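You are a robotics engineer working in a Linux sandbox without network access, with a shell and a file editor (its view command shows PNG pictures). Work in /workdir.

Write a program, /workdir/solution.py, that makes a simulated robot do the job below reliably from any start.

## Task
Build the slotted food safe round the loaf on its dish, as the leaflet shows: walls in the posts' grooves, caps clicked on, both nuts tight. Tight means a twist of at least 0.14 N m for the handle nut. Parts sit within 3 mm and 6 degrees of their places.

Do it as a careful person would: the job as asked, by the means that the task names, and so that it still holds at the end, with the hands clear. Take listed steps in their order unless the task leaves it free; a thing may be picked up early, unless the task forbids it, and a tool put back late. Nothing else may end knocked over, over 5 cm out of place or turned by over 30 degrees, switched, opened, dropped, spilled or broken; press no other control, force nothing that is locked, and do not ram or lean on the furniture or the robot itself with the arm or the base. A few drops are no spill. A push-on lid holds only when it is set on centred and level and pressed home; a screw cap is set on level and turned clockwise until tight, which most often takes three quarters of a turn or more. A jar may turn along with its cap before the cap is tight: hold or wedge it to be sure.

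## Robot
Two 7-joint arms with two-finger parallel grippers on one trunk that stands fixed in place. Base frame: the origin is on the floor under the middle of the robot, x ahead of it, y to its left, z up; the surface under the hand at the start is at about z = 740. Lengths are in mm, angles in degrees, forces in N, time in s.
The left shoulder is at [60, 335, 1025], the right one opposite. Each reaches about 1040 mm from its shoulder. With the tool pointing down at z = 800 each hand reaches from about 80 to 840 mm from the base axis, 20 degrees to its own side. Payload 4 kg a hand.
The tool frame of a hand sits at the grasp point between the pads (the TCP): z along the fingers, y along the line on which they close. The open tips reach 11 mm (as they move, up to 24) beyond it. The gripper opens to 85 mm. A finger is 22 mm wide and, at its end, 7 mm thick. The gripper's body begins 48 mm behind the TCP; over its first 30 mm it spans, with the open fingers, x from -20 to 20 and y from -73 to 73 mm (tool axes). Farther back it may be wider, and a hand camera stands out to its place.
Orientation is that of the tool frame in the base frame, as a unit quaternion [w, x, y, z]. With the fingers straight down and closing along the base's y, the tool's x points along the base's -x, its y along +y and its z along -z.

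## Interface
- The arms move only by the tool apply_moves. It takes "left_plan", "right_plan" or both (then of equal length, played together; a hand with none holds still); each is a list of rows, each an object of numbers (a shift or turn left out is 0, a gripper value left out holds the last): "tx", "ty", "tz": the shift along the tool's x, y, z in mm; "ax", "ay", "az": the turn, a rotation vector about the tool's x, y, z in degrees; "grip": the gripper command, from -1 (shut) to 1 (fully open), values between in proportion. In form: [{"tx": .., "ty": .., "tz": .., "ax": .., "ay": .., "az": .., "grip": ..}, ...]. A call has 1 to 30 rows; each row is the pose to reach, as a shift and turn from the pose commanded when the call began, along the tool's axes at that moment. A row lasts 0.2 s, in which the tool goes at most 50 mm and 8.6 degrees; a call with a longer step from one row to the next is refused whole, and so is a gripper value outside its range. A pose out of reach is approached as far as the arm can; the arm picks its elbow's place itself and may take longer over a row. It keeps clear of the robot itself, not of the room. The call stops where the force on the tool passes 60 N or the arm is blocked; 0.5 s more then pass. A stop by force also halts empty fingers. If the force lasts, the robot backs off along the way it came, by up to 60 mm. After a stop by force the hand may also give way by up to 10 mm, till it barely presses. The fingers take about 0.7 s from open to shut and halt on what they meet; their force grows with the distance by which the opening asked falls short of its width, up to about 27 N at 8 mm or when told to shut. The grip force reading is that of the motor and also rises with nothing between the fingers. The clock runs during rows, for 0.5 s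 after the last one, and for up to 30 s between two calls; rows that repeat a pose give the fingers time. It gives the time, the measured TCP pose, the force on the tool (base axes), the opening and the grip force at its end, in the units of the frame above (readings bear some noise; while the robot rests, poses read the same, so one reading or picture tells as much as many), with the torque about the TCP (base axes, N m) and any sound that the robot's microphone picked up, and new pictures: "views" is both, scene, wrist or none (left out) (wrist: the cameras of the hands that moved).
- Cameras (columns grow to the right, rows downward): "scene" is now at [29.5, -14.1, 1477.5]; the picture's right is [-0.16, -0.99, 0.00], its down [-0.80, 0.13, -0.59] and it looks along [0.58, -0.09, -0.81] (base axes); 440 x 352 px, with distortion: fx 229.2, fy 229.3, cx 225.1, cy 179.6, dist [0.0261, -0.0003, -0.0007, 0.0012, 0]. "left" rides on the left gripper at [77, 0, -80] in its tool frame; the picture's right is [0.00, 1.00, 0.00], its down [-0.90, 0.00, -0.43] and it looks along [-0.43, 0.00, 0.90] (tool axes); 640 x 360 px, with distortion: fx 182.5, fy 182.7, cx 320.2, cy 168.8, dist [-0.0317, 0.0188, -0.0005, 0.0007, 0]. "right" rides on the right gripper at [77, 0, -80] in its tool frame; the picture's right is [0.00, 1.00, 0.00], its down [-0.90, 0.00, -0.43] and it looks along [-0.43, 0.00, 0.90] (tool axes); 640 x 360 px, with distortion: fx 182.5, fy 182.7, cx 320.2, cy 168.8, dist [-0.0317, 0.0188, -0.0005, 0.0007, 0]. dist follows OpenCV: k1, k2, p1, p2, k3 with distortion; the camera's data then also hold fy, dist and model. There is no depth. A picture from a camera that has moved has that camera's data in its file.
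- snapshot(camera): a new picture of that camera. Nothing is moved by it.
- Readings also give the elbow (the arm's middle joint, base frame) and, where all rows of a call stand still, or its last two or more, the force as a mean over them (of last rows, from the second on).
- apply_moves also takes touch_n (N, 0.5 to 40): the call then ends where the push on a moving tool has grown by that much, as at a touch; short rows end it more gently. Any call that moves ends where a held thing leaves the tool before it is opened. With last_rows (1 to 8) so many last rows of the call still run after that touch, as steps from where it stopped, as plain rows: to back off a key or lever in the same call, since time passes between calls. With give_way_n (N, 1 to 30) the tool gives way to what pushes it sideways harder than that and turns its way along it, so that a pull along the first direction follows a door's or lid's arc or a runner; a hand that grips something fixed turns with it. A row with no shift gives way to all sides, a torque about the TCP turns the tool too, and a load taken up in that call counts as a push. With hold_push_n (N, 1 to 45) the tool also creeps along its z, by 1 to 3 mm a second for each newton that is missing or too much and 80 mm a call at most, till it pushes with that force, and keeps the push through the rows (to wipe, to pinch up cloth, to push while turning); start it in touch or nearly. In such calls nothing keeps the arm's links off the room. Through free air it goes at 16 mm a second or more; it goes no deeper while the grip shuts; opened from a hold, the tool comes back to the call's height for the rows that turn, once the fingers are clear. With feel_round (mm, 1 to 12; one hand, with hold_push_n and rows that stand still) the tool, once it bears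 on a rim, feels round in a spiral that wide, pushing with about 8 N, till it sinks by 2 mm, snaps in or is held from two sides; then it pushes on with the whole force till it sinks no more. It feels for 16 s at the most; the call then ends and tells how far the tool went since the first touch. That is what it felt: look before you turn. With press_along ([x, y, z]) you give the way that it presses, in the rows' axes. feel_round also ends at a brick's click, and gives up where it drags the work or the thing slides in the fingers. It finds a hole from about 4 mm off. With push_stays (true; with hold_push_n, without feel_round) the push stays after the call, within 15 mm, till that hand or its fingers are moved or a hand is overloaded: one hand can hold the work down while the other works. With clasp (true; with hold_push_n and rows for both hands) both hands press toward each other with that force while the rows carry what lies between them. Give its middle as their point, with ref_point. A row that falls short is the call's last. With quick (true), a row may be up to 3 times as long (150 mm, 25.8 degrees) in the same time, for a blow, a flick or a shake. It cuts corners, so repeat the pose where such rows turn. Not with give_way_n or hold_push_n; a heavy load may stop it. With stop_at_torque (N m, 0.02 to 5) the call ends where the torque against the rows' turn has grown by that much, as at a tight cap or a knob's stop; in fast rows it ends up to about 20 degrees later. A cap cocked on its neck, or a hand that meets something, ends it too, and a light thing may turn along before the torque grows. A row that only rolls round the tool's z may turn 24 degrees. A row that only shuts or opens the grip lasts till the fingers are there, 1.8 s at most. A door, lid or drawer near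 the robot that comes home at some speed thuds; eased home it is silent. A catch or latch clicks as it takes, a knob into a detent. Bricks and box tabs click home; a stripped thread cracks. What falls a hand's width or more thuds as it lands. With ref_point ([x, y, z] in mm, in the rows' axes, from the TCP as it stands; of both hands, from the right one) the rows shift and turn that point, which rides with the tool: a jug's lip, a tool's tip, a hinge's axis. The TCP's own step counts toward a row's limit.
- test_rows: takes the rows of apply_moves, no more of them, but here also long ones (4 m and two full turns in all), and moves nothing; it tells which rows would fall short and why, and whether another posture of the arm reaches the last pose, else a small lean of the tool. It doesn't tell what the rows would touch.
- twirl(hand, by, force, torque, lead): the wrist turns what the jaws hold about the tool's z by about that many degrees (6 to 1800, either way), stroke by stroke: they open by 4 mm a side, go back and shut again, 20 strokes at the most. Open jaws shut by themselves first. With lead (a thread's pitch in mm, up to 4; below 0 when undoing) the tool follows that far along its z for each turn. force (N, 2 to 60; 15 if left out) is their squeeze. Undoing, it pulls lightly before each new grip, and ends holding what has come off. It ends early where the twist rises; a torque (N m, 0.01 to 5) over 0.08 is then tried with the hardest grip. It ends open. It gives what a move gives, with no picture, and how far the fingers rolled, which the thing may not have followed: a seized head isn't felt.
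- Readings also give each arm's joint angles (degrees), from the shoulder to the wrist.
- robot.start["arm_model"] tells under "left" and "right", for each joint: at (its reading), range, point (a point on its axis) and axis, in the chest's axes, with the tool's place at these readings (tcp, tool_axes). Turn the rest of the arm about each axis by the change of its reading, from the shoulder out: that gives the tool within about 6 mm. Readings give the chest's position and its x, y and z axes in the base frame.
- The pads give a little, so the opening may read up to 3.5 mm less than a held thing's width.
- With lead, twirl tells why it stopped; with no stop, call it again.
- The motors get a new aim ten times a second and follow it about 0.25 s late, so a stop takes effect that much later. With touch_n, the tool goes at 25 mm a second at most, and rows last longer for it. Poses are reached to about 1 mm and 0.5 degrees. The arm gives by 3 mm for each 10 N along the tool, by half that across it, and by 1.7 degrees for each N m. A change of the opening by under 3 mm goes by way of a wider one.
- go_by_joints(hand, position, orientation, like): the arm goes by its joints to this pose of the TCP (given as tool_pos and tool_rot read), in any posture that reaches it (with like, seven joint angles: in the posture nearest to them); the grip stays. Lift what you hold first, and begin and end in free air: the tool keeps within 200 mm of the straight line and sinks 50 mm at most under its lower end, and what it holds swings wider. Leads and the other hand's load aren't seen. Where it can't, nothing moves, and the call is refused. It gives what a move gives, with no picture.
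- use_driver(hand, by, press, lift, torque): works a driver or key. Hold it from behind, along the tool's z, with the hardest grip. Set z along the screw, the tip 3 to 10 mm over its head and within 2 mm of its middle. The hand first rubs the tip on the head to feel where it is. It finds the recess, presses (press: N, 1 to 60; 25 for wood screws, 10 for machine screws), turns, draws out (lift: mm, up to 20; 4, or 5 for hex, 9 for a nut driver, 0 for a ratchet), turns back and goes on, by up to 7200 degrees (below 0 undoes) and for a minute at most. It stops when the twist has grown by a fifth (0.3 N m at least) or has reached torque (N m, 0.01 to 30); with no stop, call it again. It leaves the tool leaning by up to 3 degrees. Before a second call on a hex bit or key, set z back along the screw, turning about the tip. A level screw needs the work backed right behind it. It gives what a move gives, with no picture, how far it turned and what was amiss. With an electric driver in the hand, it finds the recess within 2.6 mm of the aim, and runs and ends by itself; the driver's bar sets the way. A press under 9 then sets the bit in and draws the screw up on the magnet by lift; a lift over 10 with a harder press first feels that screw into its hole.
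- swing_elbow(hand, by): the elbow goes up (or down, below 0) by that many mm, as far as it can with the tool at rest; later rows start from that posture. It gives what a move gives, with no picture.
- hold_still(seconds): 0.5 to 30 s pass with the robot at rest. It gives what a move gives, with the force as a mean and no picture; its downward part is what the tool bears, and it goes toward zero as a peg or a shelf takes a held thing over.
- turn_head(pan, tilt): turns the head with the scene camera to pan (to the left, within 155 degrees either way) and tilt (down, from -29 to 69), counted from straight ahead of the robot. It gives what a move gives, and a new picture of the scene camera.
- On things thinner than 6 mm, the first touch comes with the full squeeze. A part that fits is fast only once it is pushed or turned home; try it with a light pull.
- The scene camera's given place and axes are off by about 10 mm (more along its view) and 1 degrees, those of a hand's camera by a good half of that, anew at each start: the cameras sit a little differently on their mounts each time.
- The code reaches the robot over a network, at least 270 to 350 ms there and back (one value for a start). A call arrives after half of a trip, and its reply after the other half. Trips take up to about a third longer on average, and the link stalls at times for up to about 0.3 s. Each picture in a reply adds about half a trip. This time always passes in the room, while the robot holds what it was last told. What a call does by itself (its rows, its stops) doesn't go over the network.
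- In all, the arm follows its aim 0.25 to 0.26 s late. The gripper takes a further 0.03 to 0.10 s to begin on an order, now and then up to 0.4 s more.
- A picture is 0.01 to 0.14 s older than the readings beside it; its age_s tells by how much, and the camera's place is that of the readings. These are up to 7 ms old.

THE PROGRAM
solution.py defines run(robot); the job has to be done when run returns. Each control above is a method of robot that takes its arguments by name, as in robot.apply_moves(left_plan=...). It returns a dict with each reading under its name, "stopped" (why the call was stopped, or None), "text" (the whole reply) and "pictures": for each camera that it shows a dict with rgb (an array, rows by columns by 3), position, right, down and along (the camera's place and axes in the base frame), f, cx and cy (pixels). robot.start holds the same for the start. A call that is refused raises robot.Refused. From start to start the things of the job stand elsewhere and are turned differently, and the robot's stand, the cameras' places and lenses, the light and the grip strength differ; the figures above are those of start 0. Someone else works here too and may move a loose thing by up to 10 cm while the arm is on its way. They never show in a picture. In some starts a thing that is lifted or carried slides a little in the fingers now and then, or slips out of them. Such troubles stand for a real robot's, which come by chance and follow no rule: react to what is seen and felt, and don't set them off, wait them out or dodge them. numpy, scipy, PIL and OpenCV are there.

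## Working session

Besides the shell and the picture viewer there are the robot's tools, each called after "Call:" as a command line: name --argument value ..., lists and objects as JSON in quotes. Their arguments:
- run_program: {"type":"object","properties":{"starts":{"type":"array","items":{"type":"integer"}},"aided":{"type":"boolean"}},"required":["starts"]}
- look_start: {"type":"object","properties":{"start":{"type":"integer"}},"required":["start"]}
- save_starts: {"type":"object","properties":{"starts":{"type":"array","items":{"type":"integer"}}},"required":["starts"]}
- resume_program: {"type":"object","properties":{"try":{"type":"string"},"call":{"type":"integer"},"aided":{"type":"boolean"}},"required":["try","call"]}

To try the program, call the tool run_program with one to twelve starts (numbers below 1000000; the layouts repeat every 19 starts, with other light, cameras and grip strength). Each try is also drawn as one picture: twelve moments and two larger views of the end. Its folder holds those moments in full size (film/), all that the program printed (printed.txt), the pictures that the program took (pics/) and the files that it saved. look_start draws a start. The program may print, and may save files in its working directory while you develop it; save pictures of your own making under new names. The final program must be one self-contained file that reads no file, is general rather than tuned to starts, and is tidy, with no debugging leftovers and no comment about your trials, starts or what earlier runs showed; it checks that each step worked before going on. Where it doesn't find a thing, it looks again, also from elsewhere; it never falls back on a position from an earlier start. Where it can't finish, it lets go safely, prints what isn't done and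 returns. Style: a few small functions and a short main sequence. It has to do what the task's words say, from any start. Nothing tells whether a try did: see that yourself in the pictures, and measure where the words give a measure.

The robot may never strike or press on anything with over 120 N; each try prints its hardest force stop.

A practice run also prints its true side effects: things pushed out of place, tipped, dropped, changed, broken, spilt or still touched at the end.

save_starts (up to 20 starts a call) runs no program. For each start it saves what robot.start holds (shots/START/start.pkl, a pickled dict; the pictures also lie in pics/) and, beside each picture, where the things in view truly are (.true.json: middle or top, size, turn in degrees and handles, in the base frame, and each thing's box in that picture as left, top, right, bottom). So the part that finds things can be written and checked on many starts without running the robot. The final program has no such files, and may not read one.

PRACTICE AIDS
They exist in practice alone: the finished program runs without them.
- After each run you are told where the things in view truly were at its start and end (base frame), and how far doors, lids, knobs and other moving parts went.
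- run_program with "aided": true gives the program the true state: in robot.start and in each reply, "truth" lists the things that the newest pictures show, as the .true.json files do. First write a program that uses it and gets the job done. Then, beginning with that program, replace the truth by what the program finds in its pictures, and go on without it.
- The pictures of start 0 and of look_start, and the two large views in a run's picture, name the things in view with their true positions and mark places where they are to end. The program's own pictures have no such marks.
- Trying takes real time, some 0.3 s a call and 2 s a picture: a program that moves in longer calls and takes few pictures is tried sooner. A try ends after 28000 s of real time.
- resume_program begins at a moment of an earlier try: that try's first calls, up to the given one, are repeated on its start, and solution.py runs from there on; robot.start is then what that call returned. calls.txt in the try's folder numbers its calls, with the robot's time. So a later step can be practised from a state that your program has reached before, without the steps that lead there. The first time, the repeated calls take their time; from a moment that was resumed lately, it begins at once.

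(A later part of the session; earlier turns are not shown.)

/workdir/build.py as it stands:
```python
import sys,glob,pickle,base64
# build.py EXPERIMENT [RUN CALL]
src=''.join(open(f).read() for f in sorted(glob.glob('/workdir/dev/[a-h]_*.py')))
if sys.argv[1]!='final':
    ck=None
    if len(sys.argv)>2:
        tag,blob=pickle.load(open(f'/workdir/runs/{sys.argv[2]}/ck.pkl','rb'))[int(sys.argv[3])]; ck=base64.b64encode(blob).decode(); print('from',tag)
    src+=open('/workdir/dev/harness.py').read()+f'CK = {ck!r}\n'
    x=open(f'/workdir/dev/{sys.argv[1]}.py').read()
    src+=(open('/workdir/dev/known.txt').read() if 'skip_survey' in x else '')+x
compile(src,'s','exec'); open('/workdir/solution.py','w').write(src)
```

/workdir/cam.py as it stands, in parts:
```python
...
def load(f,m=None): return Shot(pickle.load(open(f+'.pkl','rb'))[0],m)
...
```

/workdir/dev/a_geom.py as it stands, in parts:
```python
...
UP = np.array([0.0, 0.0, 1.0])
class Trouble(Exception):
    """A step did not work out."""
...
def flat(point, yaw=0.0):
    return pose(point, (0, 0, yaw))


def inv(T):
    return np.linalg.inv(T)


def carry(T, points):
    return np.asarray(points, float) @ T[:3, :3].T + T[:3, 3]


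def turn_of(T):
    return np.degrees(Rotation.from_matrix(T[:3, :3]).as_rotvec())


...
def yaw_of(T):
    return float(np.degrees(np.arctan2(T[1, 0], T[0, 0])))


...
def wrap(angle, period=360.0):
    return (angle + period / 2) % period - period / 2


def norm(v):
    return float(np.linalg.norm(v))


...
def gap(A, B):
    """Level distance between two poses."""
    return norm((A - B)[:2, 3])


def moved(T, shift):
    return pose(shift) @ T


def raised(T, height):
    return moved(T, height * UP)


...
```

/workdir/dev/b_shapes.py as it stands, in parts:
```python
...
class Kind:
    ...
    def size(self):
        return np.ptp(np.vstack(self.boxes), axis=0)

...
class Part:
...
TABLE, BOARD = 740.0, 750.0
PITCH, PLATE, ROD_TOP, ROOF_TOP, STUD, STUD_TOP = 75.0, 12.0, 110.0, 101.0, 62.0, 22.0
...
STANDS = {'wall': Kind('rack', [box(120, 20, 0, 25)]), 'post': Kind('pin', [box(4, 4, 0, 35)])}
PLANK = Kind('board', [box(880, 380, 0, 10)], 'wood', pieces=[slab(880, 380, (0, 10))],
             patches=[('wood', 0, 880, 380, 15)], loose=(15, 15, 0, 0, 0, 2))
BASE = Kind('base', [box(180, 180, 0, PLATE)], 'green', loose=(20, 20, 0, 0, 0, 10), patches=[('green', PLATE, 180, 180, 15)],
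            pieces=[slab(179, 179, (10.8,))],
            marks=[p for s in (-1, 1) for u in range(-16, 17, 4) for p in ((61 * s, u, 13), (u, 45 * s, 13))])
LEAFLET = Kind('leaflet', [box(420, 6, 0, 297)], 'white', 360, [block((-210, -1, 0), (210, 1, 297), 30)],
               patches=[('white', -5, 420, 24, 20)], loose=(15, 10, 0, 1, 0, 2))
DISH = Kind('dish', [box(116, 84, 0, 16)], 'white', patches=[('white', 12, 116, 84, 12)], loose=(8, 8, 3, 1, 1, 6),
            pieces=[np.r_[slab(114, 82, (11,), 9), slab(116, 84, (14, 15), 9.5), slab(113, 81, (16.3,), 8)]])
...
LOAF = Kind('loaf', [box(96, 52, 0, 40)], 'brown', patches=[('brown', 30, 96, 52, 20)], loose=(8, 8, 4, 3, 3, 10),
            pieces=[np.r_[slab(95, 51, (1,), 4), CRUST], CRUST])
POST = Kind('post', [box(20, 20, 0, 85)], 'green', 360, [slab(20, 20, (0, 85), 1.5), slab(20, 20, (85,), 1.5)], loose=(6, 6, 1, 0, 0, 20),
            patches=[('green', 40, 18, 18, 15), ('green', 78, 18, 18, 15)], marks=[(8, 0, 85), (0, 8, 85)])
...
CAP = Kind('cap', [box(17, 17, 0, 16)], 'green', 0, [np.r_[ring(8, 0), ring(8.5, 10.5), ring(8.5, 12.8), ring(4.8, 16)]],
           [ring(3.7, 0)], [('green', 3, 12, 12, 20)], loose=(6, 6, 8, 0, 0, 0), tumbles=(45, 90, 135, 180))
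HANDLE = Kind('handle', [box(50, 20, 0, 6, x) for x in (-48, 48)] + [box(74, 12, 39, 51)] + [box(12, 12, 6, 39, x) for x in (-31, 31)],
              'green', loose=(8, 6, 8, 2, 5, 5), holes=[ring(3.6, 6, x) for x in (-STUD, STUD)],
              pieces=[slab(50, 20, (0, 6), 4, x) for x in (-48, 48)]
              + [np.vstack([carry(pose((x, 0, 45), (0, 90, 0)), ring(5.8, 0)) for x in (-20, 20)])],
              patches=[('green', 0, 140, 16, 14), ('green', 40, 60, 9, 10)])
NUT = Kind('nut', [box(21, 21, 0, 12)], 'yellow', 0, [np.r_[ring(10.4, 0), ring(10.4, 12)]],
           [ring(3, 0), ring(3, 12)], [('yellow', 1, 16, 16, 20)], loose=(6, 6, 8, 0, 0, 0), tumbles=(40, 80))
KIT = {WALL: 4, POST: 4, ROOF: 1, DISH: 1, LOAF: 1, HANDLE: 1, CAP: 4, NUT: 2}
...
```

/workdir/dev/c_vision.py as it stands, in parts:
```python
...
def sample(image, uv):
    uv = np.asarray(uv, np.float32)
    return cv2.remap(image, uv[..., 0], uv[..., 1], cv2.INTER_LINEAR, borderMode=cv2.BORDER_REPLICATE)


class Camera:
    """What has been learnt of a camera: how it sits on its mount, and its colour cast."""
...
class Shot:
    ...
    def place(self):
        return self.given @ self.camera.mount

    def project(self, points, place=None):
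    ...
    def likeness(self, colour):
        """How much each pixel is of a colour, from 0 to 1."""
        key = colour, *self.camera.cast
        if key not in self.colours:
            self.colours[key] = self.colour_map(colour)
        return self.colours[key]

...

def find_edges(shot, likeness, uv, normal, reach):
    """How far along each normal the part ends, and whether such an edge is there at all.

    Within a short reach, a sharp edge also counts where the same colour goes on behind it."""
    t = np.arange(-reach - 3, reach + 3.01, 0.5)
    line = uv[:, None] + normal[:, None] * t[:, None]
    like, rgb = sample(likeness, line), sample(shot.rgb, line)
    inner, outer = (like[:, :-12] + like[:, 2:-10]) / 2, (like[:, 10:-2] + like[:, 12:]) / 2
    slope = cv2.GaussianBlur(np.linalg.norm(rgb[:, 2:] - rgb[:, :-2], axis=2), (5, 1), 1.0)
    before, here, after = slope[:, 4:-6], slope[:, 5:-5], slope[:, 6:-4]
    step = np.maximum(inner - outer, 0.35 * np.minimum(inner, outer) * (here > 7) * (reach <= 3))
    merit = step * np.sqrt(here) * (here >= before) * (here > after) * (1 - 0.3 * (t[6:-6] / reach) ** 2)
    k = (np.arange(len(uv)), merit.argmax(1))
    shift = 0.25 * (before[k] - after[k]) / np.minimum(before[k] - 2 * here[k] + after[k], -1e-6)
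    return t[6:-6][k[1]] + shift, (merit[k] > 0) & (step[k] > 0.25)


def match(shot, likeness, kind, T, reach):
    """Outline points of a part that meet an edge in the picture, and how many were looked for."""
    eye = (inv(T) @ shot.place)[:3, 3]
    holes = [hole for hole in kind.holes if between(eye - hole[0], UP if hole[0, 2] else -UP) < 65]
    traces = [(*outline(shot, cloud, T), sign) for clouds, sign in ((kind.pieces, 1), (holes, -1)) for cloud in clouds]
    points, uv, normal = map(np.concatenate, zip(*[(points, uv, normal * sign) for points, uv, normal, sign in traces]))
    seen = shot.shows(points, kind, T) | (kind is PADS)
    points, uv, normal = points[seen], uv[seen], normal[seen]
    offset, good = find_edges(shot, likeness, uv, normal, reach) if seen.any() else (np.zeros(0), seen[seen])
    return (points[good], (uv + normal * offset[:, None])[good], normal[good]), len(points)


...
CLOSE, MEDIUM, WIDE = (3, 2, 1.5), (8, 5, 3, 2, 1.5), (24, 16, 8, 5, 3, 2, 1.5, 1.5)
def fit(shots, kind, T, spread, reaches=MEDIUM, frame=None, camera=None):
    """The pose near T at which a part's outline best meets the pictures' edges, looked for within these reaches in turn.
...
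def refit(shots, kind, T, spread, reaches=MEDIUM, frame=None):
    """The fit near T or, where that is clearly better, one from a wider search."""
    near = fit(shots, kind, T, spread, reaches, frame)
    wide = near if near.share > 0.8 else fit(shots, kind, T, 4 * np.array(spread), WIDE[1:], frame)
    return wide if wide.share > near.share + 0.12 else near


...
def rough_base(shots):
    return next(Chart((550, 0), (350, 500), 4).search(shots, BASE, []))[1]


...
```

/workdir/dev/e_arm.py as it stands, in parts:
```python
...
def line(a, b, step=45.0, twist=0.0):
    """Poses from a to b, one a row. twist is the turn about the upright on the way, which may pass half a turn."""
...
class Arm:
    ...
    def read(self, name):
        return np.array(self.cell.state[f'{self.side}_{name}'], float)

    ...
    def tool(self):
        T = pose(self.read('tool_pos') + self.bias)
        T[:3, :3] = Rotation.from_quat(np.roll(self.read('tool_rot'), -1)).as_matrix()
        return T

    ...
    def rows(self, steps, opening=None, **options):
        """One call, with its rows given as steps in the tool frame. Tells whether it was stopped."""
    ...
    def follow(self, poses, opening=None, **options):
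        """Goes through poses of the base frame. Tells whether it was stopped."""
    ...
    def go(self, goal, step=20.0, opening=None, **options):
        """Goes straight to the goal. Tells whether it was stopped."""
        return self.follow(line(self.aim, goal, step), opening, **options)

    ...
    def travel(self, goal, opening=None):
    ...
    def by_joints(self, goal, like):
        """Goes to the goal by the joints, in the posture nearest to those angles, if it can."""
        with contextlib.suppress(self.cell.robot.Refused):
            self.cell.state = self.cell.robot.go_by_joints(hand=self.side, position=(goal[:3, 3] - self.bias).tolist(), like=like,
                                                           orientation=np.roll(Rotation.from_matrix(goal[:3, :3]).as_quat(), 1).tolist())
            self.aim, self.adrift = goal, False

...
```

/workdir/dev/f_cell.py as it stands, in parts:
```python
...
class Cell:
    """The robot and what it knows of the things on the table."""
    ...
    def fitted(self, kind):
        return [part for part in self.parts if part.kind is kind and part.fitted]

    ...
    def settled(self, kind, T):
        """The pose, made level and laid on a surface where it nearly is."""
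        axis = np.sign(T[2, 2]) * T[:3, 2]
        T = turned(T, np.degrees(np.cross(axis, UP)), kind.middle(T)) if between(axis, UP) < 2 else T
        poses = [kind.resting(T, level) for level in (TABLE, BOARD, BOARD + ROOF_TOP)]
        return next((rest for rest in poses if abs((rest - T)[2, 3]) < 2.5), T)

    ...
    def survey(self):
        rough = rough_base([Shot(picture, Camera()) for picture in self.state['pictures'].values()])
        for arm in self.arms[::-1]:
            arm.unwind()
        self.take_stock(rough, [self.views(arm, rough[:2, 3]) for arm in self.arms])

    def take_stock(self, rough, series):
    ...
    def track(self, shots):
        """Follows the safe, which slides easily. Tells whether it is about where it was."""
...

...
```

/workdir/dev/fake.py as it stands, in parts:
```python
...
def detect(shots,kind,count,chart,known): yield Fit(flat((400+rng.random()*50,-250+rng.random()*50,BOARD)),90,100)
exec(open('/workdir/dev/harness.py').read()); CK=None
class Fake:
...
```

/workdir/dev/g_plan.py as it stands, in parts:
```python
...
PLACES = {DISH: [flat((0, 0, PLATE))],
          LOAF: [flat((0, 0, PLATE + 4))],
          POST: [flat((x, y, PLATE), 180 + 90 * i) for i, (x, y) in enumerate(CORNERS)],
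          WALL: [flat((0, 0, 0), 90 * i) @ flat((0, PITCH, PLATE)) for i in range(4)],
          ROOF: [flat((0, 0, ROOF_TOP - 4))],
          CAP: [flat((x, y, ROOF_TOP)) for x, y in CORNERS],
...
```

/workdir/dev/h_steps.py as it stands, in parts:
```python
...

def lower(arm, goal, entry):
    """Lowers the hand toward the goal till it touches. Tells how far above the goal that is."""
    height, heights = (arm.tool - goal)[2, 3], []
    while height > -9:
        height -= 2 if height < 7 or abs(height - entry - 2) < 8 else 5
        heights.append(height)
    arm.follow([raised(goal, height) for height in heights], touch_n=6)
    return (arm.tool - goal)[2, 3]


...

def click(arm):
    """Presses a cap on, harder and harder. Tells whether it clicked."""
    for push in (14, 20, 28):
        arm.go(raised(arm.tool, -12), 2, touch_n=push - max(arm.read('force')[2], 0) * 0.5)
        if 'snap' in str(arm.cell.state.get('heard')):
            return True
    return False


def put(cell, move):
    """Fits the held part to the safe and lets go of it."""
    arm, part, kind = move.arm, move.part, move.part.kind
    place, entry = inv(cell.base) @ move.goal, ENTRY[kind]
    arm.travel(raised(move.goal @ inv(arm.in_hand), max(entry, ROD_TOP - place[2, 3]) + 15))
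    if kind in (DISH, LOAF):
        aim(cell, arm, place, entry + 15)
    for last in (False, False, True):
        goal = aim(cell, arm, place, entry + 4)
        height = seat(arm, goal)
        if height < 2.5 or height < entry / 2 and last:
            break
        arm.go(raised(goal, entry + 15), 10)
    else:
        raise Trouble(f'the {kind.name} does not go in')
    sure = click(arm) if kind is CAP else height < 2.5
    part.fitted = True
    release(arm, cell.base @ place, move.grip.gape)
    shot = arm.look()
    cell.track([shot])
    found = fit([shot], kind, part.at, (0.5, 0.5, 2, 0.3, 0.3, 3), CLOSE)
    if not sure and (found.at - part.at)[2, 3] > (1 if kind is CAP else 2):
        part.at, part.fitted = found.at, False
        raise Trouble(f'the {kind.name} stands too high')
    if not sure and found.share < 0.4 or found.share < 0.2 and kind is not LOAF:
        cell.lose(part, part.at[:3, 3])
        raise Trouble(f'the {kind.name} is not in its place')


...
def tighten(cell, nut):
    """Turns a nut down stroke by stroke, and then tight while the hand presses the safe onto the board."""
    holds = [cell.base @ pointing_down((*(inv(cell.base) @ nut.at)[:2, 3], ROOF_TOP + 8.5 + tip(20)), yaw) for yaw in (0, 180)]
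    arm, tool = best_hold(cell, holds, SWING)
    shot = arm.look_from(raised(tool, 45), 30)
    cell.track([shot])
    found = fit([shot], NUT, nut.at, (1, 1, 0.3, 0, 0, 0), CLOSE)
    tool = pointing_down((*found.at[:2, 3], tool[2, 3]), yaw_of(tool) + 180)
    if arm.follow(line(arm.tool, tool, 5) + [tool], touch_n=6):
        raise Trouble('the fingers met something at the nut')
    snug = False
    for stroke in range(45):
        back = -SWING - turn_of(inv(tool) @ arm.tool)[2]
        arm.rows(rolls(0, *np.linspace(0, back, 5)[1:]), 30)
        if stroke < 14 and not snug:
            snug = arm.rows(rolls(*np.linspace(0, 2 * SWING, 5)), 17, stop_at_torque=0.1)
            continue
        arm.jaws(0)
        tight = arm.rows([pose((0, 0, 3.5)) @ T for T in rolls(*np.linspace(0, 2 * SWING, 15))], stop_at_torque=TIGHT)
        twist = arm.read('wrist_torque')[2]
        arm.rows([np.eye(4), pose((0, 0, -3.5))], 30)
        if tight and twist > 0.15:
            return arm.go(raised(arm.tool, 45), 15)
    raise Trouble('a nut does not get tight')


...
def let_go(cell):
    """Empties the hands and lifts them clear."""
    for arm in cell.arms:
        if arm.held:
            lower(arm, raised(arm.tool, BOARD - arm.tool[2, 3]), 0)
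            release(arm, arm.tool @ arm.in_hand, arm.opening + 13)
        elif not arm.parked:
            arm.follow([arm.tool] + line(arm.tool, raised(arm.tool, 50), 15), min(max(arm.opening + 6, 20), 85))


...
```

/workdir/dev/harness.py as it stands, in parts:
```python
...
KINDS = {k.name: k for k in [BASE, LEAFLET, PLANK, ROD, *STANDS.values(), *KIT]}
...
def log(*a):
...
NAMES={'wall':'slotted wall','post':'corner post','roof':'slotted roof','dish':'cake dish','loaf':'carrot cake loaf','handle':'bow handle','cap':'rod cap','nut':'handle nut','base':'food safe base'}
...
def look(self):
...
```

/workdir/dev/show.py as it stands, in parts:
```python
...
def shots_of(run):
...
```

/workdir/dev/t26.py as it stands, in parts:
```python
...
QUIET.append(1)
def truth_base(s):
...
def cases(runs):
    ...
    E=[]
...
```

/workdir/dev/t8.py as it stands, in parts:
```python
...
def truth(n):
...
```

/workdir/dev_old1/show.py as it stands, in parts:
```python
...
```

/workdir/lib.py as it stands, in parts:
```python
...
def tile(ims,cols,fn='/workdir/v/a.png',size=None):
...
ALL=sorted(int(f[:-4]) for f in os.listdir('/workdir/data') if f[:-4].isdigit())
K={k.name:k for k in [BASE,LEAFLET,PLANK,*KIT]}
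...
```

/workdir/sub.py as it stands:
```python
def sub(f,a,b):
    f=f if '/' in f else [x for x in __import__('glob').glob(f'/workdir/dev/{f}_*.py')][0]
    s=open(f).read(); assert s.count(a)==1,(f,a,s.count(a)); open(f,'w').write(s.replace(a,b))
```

View /workdir/v/a.png

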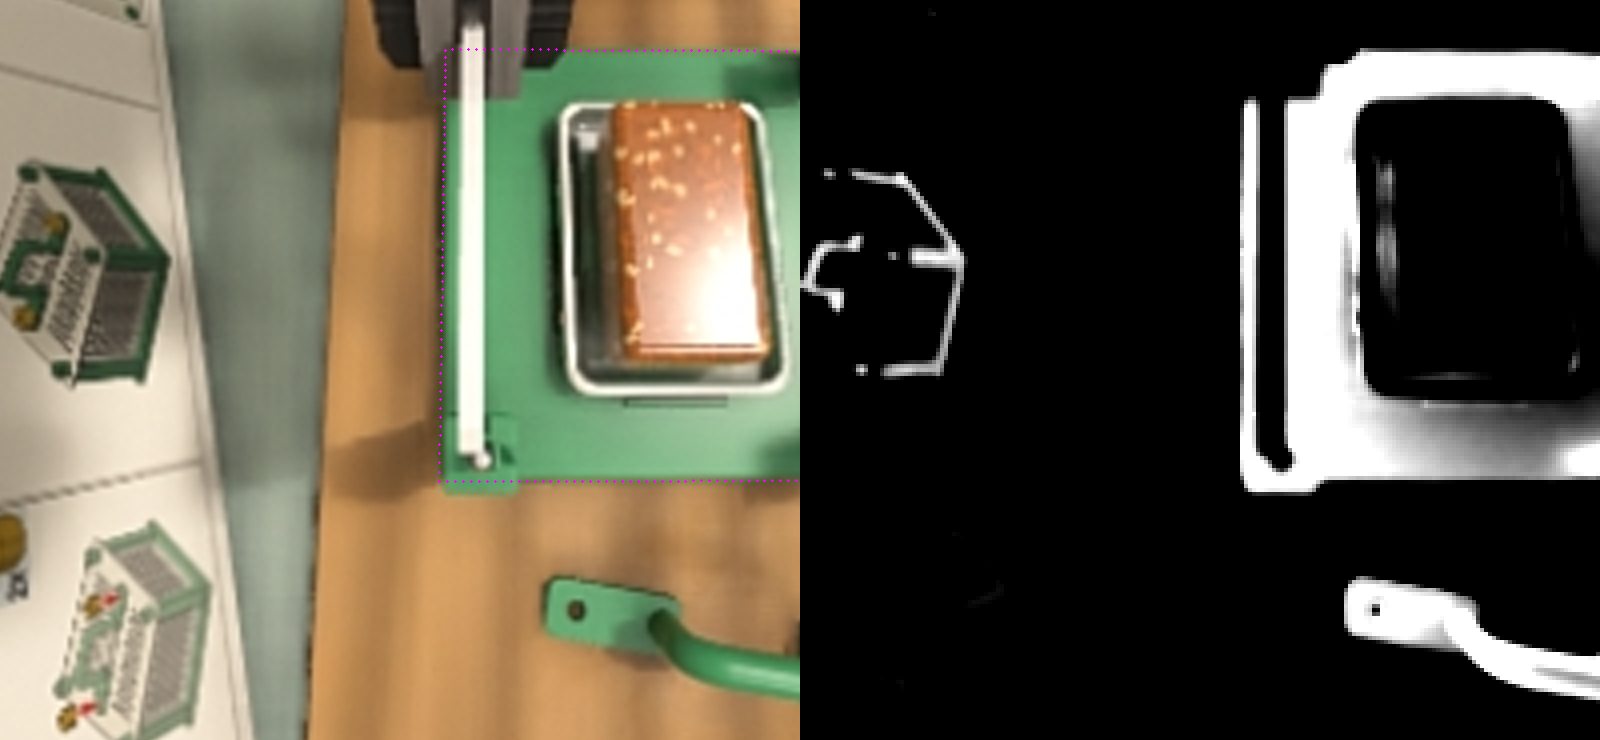

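```bash
cd /workdir; cat > /tmp/v.py <<'EOF'
exec(open('/workdir/dev/t26.py').read().split("if __name__=='__main__':\n    E")[0])
S=shots_of('016_start120'); ims=[]
for n in (178,260,147):
    s=S[n]; T=refit([s],BASE,s.cell.base,(1,1,0,0,0,0.4),CLOSE).at
    k=5; im=cv2.resize(s.rgb.astype(np.uint8)[...,::-1],None,fx=k,fy=k,interpolation=cv2.INTER_CUBIC); im=(255*(im/255.)**0.7).astype(np.uint8)
    (pts,uv,nr),c=match(s,s.likeness('green'),BASE,T,2)
    for u in uv: cv2.circle(im,tuple(np.round((u+.5)*k-.5).astype(int)),1,(0,0,255),-1)
    miss=((s.project(carry(T,pts))-uv)*nr).sum(1)
    for ax in (0,1):
        for sg in (-1,1):
            m=pts[:,ax]*sg>89; print(n,ax,sg,m.sum(),np.percentile(miss[m],[10,50,90]).round(2) if m.any() else '')
    lo=((uv.min(0)-10)*k).astype(int).clip(0); hi=((uv.max(0)+10)*k).astype(int); ims.append(im[lo[1]:hi[1],lo[0]:hi[0]][::-1,::-1])
tile(ims[:2],2)
EOF
python3 /tmp/v.py
```

```text
178 0 -1 29 [-0.19  0.01  0.41]
178 0 1 48 [-0.42  0.68  0.94]
178 1 -1 46 [-1.16 -0.7   2.07]
178 1 1 32 [-0.38 -0.24 -0.07]
260 0 -1 35 [-0.16 -0.02  0.14]
260 0 1 39 [-0.12  0.01  0.16]
260 1 -1 0 
260 1 1 49 [-0.68  0.08  0.39]
147 0 -1 57 [-0.28  0.13  1.28]
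147 0 1 38 [-0.13 -0.01  0.27]
147 1 -1 43 [-0.09  0.21  0.46]
147 1 1 4 [0.46 0.57 0.67]
```

View /workdir/v/a.png

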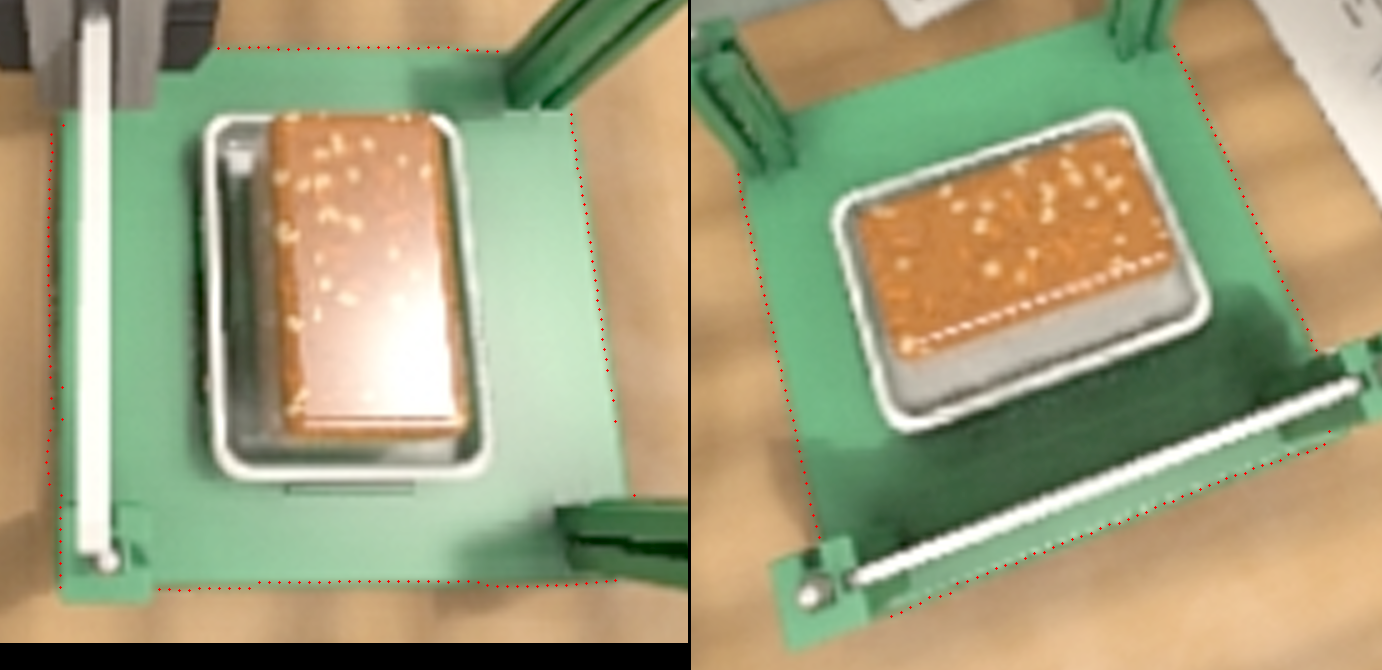

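```bash
cd /workdir; cat > dev/t27.py <<'EOF'
exec(open('/workdir/dev/t26.py').read().split("if __name__=='__main__':\n    E")[0])
import inspect
src=open('/workdir/dev/c_vision.py').read(); src=src[src.index('def find_edges'):src.index('def match')]
C=list(cases(['016_start120','018_start120']))
for fac in (0,0.6,0.8,0.9):
    exec(src.replace("    inner, outer =",f"    rgb = rgb - {fac} * rgb.mean(-1, keepdims=True)\n    inner, outer ="))
    E=[];sh=[]
    for run,n,s in C:
        f=refit([s],BASE,s.cell.base,(1,1,0,0,0,0.4),CLOSE); E.append(f.at[:2,3]-truth_base(s)); sh.append(f.share)
    E=np.array(E); print(fac,'sd',E.std(0),'mean',E.mean(0),'max',np.abs(E-E.mean(0)).max(0),'share',np.percentile(sh,[0,10,50]))
EOF
python3 dev/t27.py; ls runs/01[1-5]*/; ls data | head -50
```

```text
0 sd [0.44 0.49] mean [ 0.74 -0.17] max [1.51 0.94] share [0.64 0.75 0.93]
0.6 sd [0.29 0.48] mean [ 0.49 -0.19] max [0.76 0.96] share [0.71 0.81 0.98]
0.8 sd [0.35 0.55] mean [ 0.51 -0.19] max [0.85 1.35] share [0.77 0.83 0.99]
0.9 sd [0.36 0.55] mean [ 0.49 -0.2 ] max [0.85 1.39] share [0.77 0.86 0.99]
runs/011_start10/:
calls.txt
ck.pkl
film.png
log.txt
pics.pkl
printed.txt
solution.py

runs/012_start10/:
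calls.txt
ck.pkl
film.png
log.txt
pics.pkl
printed.txt
solution.py

runs/013_start10/:
calls.txt
ck.pkl
film.png
log.txt
pics.pkl
printed.txt
solution.py

runs/014_start14/:
calls.txt
ck.pkl
film.png
log.txt
printed.txt
solution.py

runs/015_start12/:
calls.txt
ck.pkl
film.png
log.txt
pics.pkl
printed.txt
solution.py

runs/015_start18/:
calls.txt
ck.pkl
film.png
log.txt
pics.pkl
printed.txt
solution.py

runs/015_start2/:
calls.txt
ck.pkl
film.png
log.txt
pics.pkl
printed.txt
solution.py

runs/015_start3/:
calls.txt
ck.pkl
film.png
log.txt
pics.pkl
printed.txt
solution.py

runs/015_start32/:
calls.txt
ck.pkl
film.png
log.txt
pics.pkl
printed.txt
solution.py

runs/015_start4/:
calls.txt
ck.pkl
film.png
log.txt
pics.pkl
printed.txt
solution.py

runs/015_start5/:
calls.txt
ck.pkl
film.png
log.txt
pics.pkl
printed.txt
solution.py

runs/015_start6/:
calls.txt
ck.pkl
film.png
log.txt
pics.pkl
printed.txt
solution.py

runs/015_start9/:
calls.txt
ck.pkl
film.png
log.txt
pics.pkl
printed.txt
solution.py
0.pkl
1.pkl
10.pkl
11.pkl
12.pkl
14.pkl
15.pkl
16.pkl
17.pkl
18.pkl
2.pkl
3.pkl
32.pkl
4.pkl
42.pkl
5.pkl
6.pkl
7.pkl
8.pkl
9.pkl
cal.pk
det0.pk
det1.pk
det10.pk
det11.pk
det12.pk
det14.pk
det15.pk
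det16.pk
det17.pk
det18.pk
det2.pk
det3.pk
det32.pk
det4.pk
det42.pk
det5.pk
det6.pk
det7.pk
det8.pk
det9.pk
```

```bash
cd /workdir; cat > dev/t28.py <<'EOF'
exec(open('/workdir/dev/t26.py').read().split("if __name__=='__main__':\n    E")[0])
src=open('/workdir/dev/c_vision.py').read(); src=src[src.index('def find_edges'):src.index('def match')]
INV={v:KINDS[k] for k,v in NAMES.items()}; C=[]; rng=np.random.default_rng(0)
for run in sorted(os.path.basename(p) for p in glob.glob('/workdir/runs/015_*'))+['012_start10','013_start10']:
    try: S=shots_of(run)
    except Exception as e: print(run,e); continue
    for n,s in S.items():
        for t in s.truth or []:
            k=INV.get(t['name'])
            if k and t['tilt']<1 and norm((np.array(t['centre'])-s.tool[:3,3])[:2])<(130 if k is BASE else 25) and s.tool[2,3]<1000 and not (s.arm.held and s.arm.held.kind is k):
                T=flat(np.array(t['centre'])-UP*{'base':55,'roof':11}.get(k.name,k.size[2]/2),t['yaw']); T=s.cell.settled(k,T)
                C.append((run,n,s,k,T,moved(T,(*rng.normal(size=2)*1.0,0))))
for fac in map(float,sys.argv[1:]):
    exec(src.replace("    inner, outer =",f"    rgb = rgb - {fac} * rgb.mean(-1, keepdims=True)\n    inner, outer =").replace('> 7','> %f'%(7*(1-fac*.8))))
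    R={}
    for run,n,s,k,T,T0 in C:
        f=fit([s],k,T0,(3,3,0,0,0,3 if k.period else 0)); R.setdefault(k.name,[]).append((run,*(f.at-T)[:2,3],f.share))
    off={run:np.median([r[1:3] for v in R.values() for r in v if r[0]==run],0) for run in {c[0] for c in C}}
    print(fac)
    for k,v in R.items():
        e=np.array([norm(np.array(r[1:3])-off[r[0]]) for r in v]); print('  ',k,len(v),'err',np.percentile(e,[50,90,100]),'share',np.percentile([r[3] for r in v],[0,10,50]))
EOF
python3 dev/t28.py 0 0.6
```

```text
0.0
   loaf 4 err [1.16 1.8  2.02] share [0.   0.   0.31]
   dish 4 err [0.79 1.79 2.12] share [0.  0.  0.4]
   base 8 err [0.47 1.62 1.67] share [0.   0.   0.88]
   post 15 err [0.76 6.88 7.55] share [0.   0.   0.54]
   wall 4 err [0.6  1.19 1.37] share [0.89 0.92 1.  ]
   roof 2 err [0.13 0.17 0.18] share [0.97 0.97 0.98]
   cap 12 err [0.58 0.91 0.94] share [0.   0.87 0.98]
0.6
   loaf 4 err [1.   1.8  2.02] share [0.   0.   0.32]
   dish 4 err [0.76 1.79 2.13] share [0.   0.   0.41]
   base 8 err [0.61 1.62 1.67] share [0.   0.   0.94]
   post 15 err [1.07 7.08 7.79] share [0.   0.   0.57]
   wall 4 err [0.67 1.24 1.37] share [0.99 0.99 1.  ]
   roof 2 err [0.13 0.17 0.18] share [0.98 0.98 0.99]
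   cap 12 err [0.63 0.87 0.94] share [0.   0.81 0.98]
```

```bash
cd /workdir; cat > /tmp/ed3.py <<'EOF'
from sub import sub
sub('c', '''    like, rgb = sample(likeness, line), sample(shot.rgb, line)
''', '''    like, rgb = sample(likeness, line), sample(shot.rgb, line)
    rgb -= 0.6 * rgb.mean(-1, keepdims=True)    # so that the edge of a shadow counts for less
''')
sub('c', '(here > 7)', '(here > 3.5)')
s=open('/workdir/dev/h_steps.py').read()
a=s.index('def lower('); b=s.index('def click(')
s=s[:a]+'''def lower(arm, goal, entry=0, touch=6):
    """Lowers the hand toward the goal till it touches. Tells how far above the goal that is."""
    height, heights = (arm.aim - goal)[2, 3], []
    while height > -9:
        height -= 2 if height < 9 or abs(height - entry - 2) < 8 else 5
        heights.append(height)
    arm.follow([raised(goal, height) for height in heights], touch_n=touch)
    return (arm.tool - goal)[2, 3]


TAPS = [(0, 0, 0), (0, 1.3, 0), (0, -1.3, 0), (1.2, 0.6, 0.5), (-1.2, -0.6, 0.5), (1.2, -0.6, -0.5), (-1.2, 0.6, -0.5),
        (0, 2.5, 0), (0, -2.5, 0), (2.3, 0, 0), (-2.3, 0, 0)]


def tap_in(arm, goal, entry):
    """Taps a long part on its way in, a little aside each time, till it enters; pushed, it would swing in the fingers."""
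    top, inside = entry + 6, max(entry - 4, 1.5)
    for x, y, yaw in TAPS:
        aside = goal @ arm.in_hand @ flat((x, y, 0), yaw) @ inv(arm.in_hand)
        over = [raised(T, top - (T - goal)[2, 3]) for T in (arm.aim, aside)]
        arm.follow(over + line(over[1], raised(aside, inside - 2.5), 0.7), touch_n=2.5)
        height = (arm.tool - goal)[2, 3]
        if height < inside:
            return lower(arm, aside)
        top = height + 2.5
    return height


def feel_in(arm, goal, entry):
    """Lowers a small part, and feels round for the way in where it sticks."""
    height = lower(arm, goal, entry)
    if height > entry / 2 + 0.5:
        arm.rows([np.eye(4)] * 3, hold_push_n=10, feel_round=3, press_along=(-arm.aim[2, :3]).tolist())
        height = lower(arm, moved(goal, (*(arm.aim - goal)[:2, 3], 0)))
    return height


def seat(arm, goal, entry):
    """Brings the held part down into its place. Tells how far it stays above it."""
    kind = arm.held.kind
    height = (lower if kind is LOAF else feel_in if kind in (POST, CAP, NUT) else tap_in)(arm, goal, entry)
    if 2.5 < height < entry - 8:
        height = lower(arm, moved(goal, (*(arm.aim - goal)[:2, 3], 0)), touch=12)
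    return height - 1.5 * (kind is CAP)


def release(arm, at, opening):
    arm.held.at, arm.held = at, None
    arm.follow([arm.aim] + line(arm.aim, raised(arm.aim, 45), 15), opening)


def set_down(move, at):
    """Sets the held part down by touch alone, into its stand if it has one."""
    arm, stand = move.arm, STANDS.get(move.part.kind.name)
    goal, entry = at @ inv(arm.in_hand), stand.size[2] if stand else 10
    arm.travel(raised(goal, entry + 20))
    arm.go(raised(goal, entry + 10), 5, touch_n=3)
    height = (seat if stand else lower)(arm, goal, entry)
    release(arm, raised(at, max(height - 1, 0)), move.grip.gape)


def aim(cell, arm, place, height):
    """Looks at the held part and at the safe, and stops so high over the place. Gives the tool's pose for the part to sit there."""
    shot, kind = arm.look(), arm.held.kind
    found = refit([shot], kind, arm.held.at, (2, 0, 2, 3 if kind is HANDLE else 0, 2, 0), frame=shot.tool)
    if found.share > 0.45:
        arm.in_hand = inv(shot.tool) @ found.at
    if not cell.track([shot]):
        raise Trouble('the safe is not where it was seen')
    goal = cell.base @ place @ inv(arm.in_hand)
    if arm.follow(line(arm.aim, raised(goal, height + 4), 5) + [raised(goal, height)] * 2, touch_n=3):
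        arm.go(raised(arm.aim, 8))
    return goal


'''+s[b:]
open('/workdir/dev/h_steps.py','w').write(s)
sub('h','''    arm.travel(raised(move.goal @ inv(arm.in_hand), max(entry, ROD_TOP - place[2, 3]) + 15))
    if kind in (DISH, LOAF):
        aim(cell, arm, place, entry + 15)
    for last in (False, False, True):
        goal = aim(cell, arm, place, entry + 4)
        height = seat(arm, goal)
        if height < 2.5 or height < entry / 2 and last:
            break
        arm.go(raised(goal, entry + 15), 10)
''','''    arm.travel(raised(move.goal @ inv(arm.in_hand), max(entry, ROD_TOP - place[2, 3]) + 17))
    if kind in (DISH, LOAF):
        aim(cell, arm, place, entry + 17)
    for _ in range(4):
        goal = aim(cell, arm, place, entry + 7)
        height = seat(arm, goal, entry)
        if height < min(entry / 2, 7):
            break
        arm.go(raised(arm.aim, entry + 17 - height), 10)
''')
sub('h','''        arm.go(raised(arm.tool, -12), 2, touch_n=push''','''        arm.go(raised(arm.aim, -12), 2, touch_n=push''')
sub('h','''lower(arm, raised(arm.tool, BOARD - arm.tool[2, 3]), 0)''','''lower(arm, raised(arm.aim, BOARD - arm.aim[2, 3]))''')
sub('h','''            arm.follow([arm.tool] + line(arm.tool, raised(arm.tool, 50), 15), min(''','''            arm.follow([arm.aim] + line(arm.aim, raised(arm.aim, 50), 15), min(''')
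sub('h','''    if arm.follow(line(arm.tool, tool, 5) + [tool], touch_n=6):''','''    if arm.follow(line(arm.aim, tool, 5) + [tool], touch_n=6):''')
sub('h','''turn_of(inv(tool) @ arm.tool)[2]''','''turn_of(inv(tool) @ arm.aim)[2]''')
sub('h','''            return arm.go(raised(arm.tool, 45), 15)''','''            return arm.go(raised(arm.aim, 45), 15)''')
sub('/workdir/dev/harness.py','''lambda r, arm, goal: log('HEIGHT\'''','''lambda r, arm, goal, entry: log('HEIGHT\'''')
EOF
PYTHONPATH=/workdir python3 /tmp/ed3.py; python3 dev/fake.py 6 2>&1 | tail -5; sed -n '/^SWING/,/^# ---/p' dev/h_steps.py
```

```text
t 980.5500000000021 calls 435 pics 82 cpu 30.820456531
SWING, TIGHT = 42, 0.2


def tighten(cell, nut):
    """Turns a nut down stroke by stroke, and then tight while the hand presses the safe onto the board."""
    holds = [cell.base @ pointing_down((*(inv(cell.base) @ nut.at)[:2, 3], ROOF_TOP + 8.5 + tip(20)), yaw) for yaw in (0, 180)]
    arm, tool = best_hold(cell, holds, SWING)
    shot = arm.look_from(raised(tool, 45), 30)
    cell.track([shot])
    found = fit([shot], NUT, nut.at, (1, 1, 0.3, 0, 0, 0), CLOSE)
    tool = pointing_down((*found.at[:2, 3], tool[2, 3]), yaw_of(tool) + 180)
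    if arm.follow(line(arm.aim, tool, 5) + [tool], touch_n=6):
        raise Trouble('the fingers met something at the nut')
    snug = False
    for stroke in range(45):
        back = -SWING - turn_of(inv(tool) @ arm.aim)[2]
        arm.rows(rolls(0, *np.linspace(0, back, 5)[1:]), 30)
        if stroke < 14 and not snug:
            snug = arm.rows(rolls(*np.linspace(0, 2 * SWING, 5)), 17, stop_at_torque=0.1)
            continue
        arm.jaws(0)
        tight = arm.rows([pose((0, 0, 3.5)) @ T for T in rolls(*np.linspace(0, 2 * SWING, 15))], stop_at_torque=TIGHT)
        twist = arm.read('wrist_torque')[2]
        arm.rows([np.eye(4), pose((0, 0, -3.5))], 30)
        if tight and twist > 0.15:
            return arm.go(raised(arm.aim, 45), 15)
    raise Trouble('a nut does not get tight')


# ---------------------------------------------------------------- the job
```

```bash
cd /workdir; cat > dev/x8.py <<'EOF'
ANCHOR = True
Cell.survey = lambda c: [arm.by_joints(arm.tool, arm.read('joint angles').tolist()) for arm in c.arms]
_finish = finish
def finish(cell, kind):
    order = list(PLACES)
    if not any(cell.fitted(k) for k in order[order.index(kind) + 1:]): _finish(cell, kind)
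EOF
cat > dev/t29.py <<'EOF'
exec(open('/workdir/lib.py').read())
import sys,time
print(open('/workdir/dev/t11.py').read()[:1500]) if not sys.argv[1:] else None
EOF
python3 dev/t29.py; cat dev/t12.py | head -30 | cut -c1-240; python3 build.py x8 016_start120 132
```

```text
exec(open('/workdir/dev/t8.py').read().split("if __name__")[0])
import time,sys
NAMES={'wall':'slotted wall','post':'corner post','roof':'slotted roof','dish':'cake dish','loaf':'carrot cake loaf','handle':'bow handle','cap':'rod cap'}
err={}; cal={}
for n in map(int,sys.argv[1:]) if sys.argv[1:] else ALL:
    c,S,cams=survey(n); t=time.time(); tr=truth(n)
    st=pickle.load(open(f'shots/{n}/start.pkl','rb'))
    B=rough_base([Shot(p,Camera()) for p in st['pictures'].values()]); B0=B
    for h in ('right','left'):
        T=gauge(S[h],B); cal[n,h]=(T,cams[h].mount,cams[h].cast)
    shots=S['right']+S['left']
    T=quarter_turned(shots,BASE,T)
    print(n,vec(T)[[0,1,5]],end=' ')
    ch=Chart(T[:2,3]+(-20,0),(320,600),2)
    known=[Part(BASE,T)]
    known+=detect(shots,LEAFLET,1,Chart(T[:2,3]+(200,0),(130,550),2),known)
    pl=detect(shots,PLANK,1,Chart(T[:2,3],(400,650),5),known); print(vec(inv(T)@pl[0].at)[[0,1,5]],end='')
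    for kind,count in KIT.items():
        f=detect(shots,kind,count,ch,known); known+=f
        for p in f:
            mid=carry(p.at,np.array([0,0,{'roof':11}.get(kind.name,kind.size[2]/2)]))
            c=[x for x in tr if x['name']==NAMES.get(kind.name)]
            x=min(c,key=lambda x:norm(mid-x['centre'])) if c else None
            if x and norm(mid-x['centre'])<40:
                e=np.r_[mid-x['centre'],wrap(yaw_of(p.at)-x['yaw'],kind.period) if kind.period else 0,tilt_of(p.at)-x['tilt'],p.info[:2]]
                err.setdefault(kind.name,[]).a
exec(open('/workdir/lib.py').read())
import sys,time
class R: pass
TUMB={2:[(CAP,(730.4,279.7,748),(0,0,-1)),(NUT,(310.1,-156.2,746),UP)],3:[(NUT,(258.5,217.5,746),UP)],4:[(NUT,(211.5,175,750.7),(-.54,-.04,.84))],5:[(NUT,(260,-77.3,750.3),(1,.05,0))],
 6:[(CAP,(477.5,402.4,748),(0,0,-1)),(NUT,(610,385,750.2),(.04,1,0))],18:[(NUT,(214.4,-88.4,751.1),(-.62,0,.78))],9:[(NUT,(209.5,-104.2,746),UP)]}
def make(n):
    r=R(); r.start=pickle.load(open(f'/workdir/shots/{n}/start.pkl','rb')); cell=Cell(r)
    d=[Part(K[a],b) for a,b in pickle.load(open(f'/workdir/data/det{n}.pk','rb'))]
    cell.board=d.pop(); cell.base=d[0].at; d[0].fitted=True
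    cell.parts=d+[Part(ROD, cell.base @ flat((x, y, 0)), True) for x, y in CORNERS]
    cell.parts += [Part(STANDS[part.kind.name], flat(part.at[:3, 3], yaw_of(part.at))) for part in cell.parts if part.kind.name in STANDS]
    for p in cell.parts:
        if p.kind in KIT: p.at=cell.guess(p.kind,p.at)
    return cell
def tumble(cell,n):
    for k,mid,ax in TUMB.get(n,[]):
        p=min(cell.loose(k),key=lambda p:gap(p.at,flat(mid))); ax=np.array(ax,float)
        p.at=cell.settled(k,flat(mid,np.degrees(np.arctan2(ax[1],ax[0])))@pose(turn=(0,between(ax,UP),0))@pose(-UP*k.size[2]/2))
if __name__=='__main__':
  for n in map(int,sys.argv[1:]) if sys.argv[1:] else ALL[:-1]:
    cell=make(n); tumble(cell,n); t=time.time(); print(n,end=': ')
    for kind in PLACES:
        print(kind.name,end=' '); k=0
        while vacant(cell,kind):
            m=Planner(cell).next_move(kind,vacant(cell,kind)); m=Planner(cell).way(m.part,m.place); k+=1
            print(f'{m.arm.side[0]}{m.cost:.1f}'+('*' if m.grip.cost else '')+(f'[>{tilt_of(m.goal):.0f} lean {180-tilt_of(m.start@m.grip.tool):.0f},{180-tilt_of(m.goal@m.grip.tool):.0f}]' if m.place is None else '') if m.arm else 'INF',end
            if m.arm and m.place is None and k<8:
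                g=m.goal; m.part.at=flat((*g[:2,3],BOARD),yaw_of(g)) if tilt_of(g)<30 else kind.resting(turned(g,g[:3,1]*(90-tilt_of(g))*np.sign(np.cross(UP,g[:3,2])@g[:3,1]),g[:3,3]),BOARD); continue
            m.part.at=m.goal if m.arm and k<8 else cell.base@vacant(cell,kind)[0]; m.part.fitted=True
    print(round(time.time()-t),flush=True)
from post
```

```bash
cd /workdir; head -12 dev/t8.py | cut -c1-200; cat > dev/t29.py <<'EOF'
exec(open('/workdir/dev/t8.py').read().split("if __name__")[0])
import time,sys
class R: pass
NAMES={'wall':'slotted wall','post':'corner post','roof':'slotted roof','dish':'cake dish','loaf':'carrot cake loaf','handle':'bow handle','cap':'rod cap','nut':'handle nut'}
for n in map(int,sys.argv[1:]) if sys.argv[1:] else ALL:
    c,S,cams=survey(n); t=time.time(); tr=truth(n); r=R(); r.start=pickle.load(open(f'shots/{n}/start.pkl','rb')); cell=Cell(r)
    cell.take_stock(rough_base([Shot(p,Camera()) for p in r.start['pictures'].values()]),[S['right'],S['left']])
    old=[Part(K[a],b) for a,b in pickle.load(open(f'/workdir/data/det{n}.pk','rb'))]
    print(n,round(time.time()-t),end=' ')
    for k in [BASE,PLANK,LEAFLET,*KIT]:
        new=[p for p in cell.parts if p.kind is k]; e=[]
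        for o in old:
            if o.kind is k:
                p=min(new,key=lambda p:gap(p.at,o.at)); e.append((gap(p.at,o.at),abs(wrap(yaw_of(p.at)-yaw_of(o.at),k.period)) if k.period else 0))
        print(k.name,len(new),'%.1f/%.0f'%tuple(np.max(e,0)),end=' ')
    print(flush=True)
EOF
(nice python3 dev/t29.py > /tmp/t29.txt 2>&1 &)
```

```text
exec(open('/workdir/lib.py').read())
import json
def truth(n):
    out={}
    for f in glob.glob(f'shots/{n}/pics/*.true.json'):
        d=json.load(open(f))
        for t in (d if isinstance(d,list) else d['things']): out[(t['name'],tuple(t['centre']))]=t
    return list(out.values())
def px(shots,T,pts):
    v=[]
    for s in shots:
        uv=s.project(carry(T,pts))[None]; c=sample(s.rgb,uv); ok=s.inside(uv)&(c.max(-1)>90)
```

Call:
resume_program --try "016_start120" --call 132 --aided true

```text
start 120: the program ran to its end; ended at 903 s after 231 calls; force stops 0; side effects: none; picture: runs/019_start120/film.png
truly, at the start (base frame, mm): cake dish middle [397.0, -270.0, 758.0], turned -86.0 degrees; carrot cake loaf middle [480.0, -486.0, 770.0], turned 47.0 degrees; corner post middle [387.0, 30.0, 792.0], turned -90.0 degrees; corner post middle [387.0, -28.0, 792.0], turned -180.0 degrees; corner post middle [387.0, -86.0, 792.0], turned 90.0 degrees; corner post middle [387.0, -144.0, 792.0], turned 0.0 degrees; slotted wall middle [369.0, 270.0, 792.0], turned -90.0 degrees; slotted wall middle [414.0, 270.0, 792.0], turned -90.0 degrees; slotted wall middle [459.0, 270.0, 792.0], turned -90.0 degrees; slotted wall middle [504.0, 270.0, 792.0], turned -90.0 degrees; slotted roof middle [587.0, -305.0, 761.0], turned -87.0 degrees; bow handle middle [542.0, 69.0, 776.0], turned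 -9.0 degrees; rod cap middle [721.0, 374.0, 748.0], turned 81.0 degrees; rod cap middle [721.0, 198.0, 748.0], turned 130.0 degrees; rod cap middle [477.0, 402.0, 748.0], turned 154.0 degrees; rod cap middle [358.0, 73.0, 758.0], turned -35.0 degrees
truly, at the end (base frame, mm): cake dish middle [577.0, -80.0, 770.0], turned -84.0 degrees; carrot cake loaf middle [577.0, -80.0, 786.0], turned -84.0 degrees; corner post middle [493.0, -15.0, 804.0], turned -83.0 degrees; corner post middle [659.0, -147.0, 804.0], turned 95.0 degrees; corner post middle [642.0, 2.0, 804.0], turned -174.0 degrees; corner post middle [510.0, -164.0, 804.0], turned 10.0 degrees; slotted wall middle [454.0, 238.0, 768.0], turned -87.0 degrees; slotted wall middle [569.0, -150.0, 839.0], turned -176.0 degrees; slotted wall middle [568.0, -6.0, 804.0], turned 6.0 degrees; slotted wall middle [501.0, -89.0, 804.0], turned -84.0 degrees; slotted roof middle [587.0, -305.0, 761.0], turned -87.0 degrees; bow handle middle [542.0, 69.0, 776.0], turned -9.0 degrees; rod cap middle [721.0, 374.0, 748.0], turned 81.0 degrees; rod cap middle [721.0, 198.0, 748.0], turned 130.0 degrees; rod cap middle [477.0, 402.0, 748.0], turned 154.0 degrees; handle nut middle [538.0, 249.0, 756.0], turned 99.0 degrees
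Trouble: the wall is not in its place
Trouble: the wall slipped out of the fingers
Trouble: a wall is nowhere to be seen
Trouble: the wall does not go in
Trouble: the wall does not go in
Not done: wall, roof, cap, handle, nut (the wall does not go in)
```

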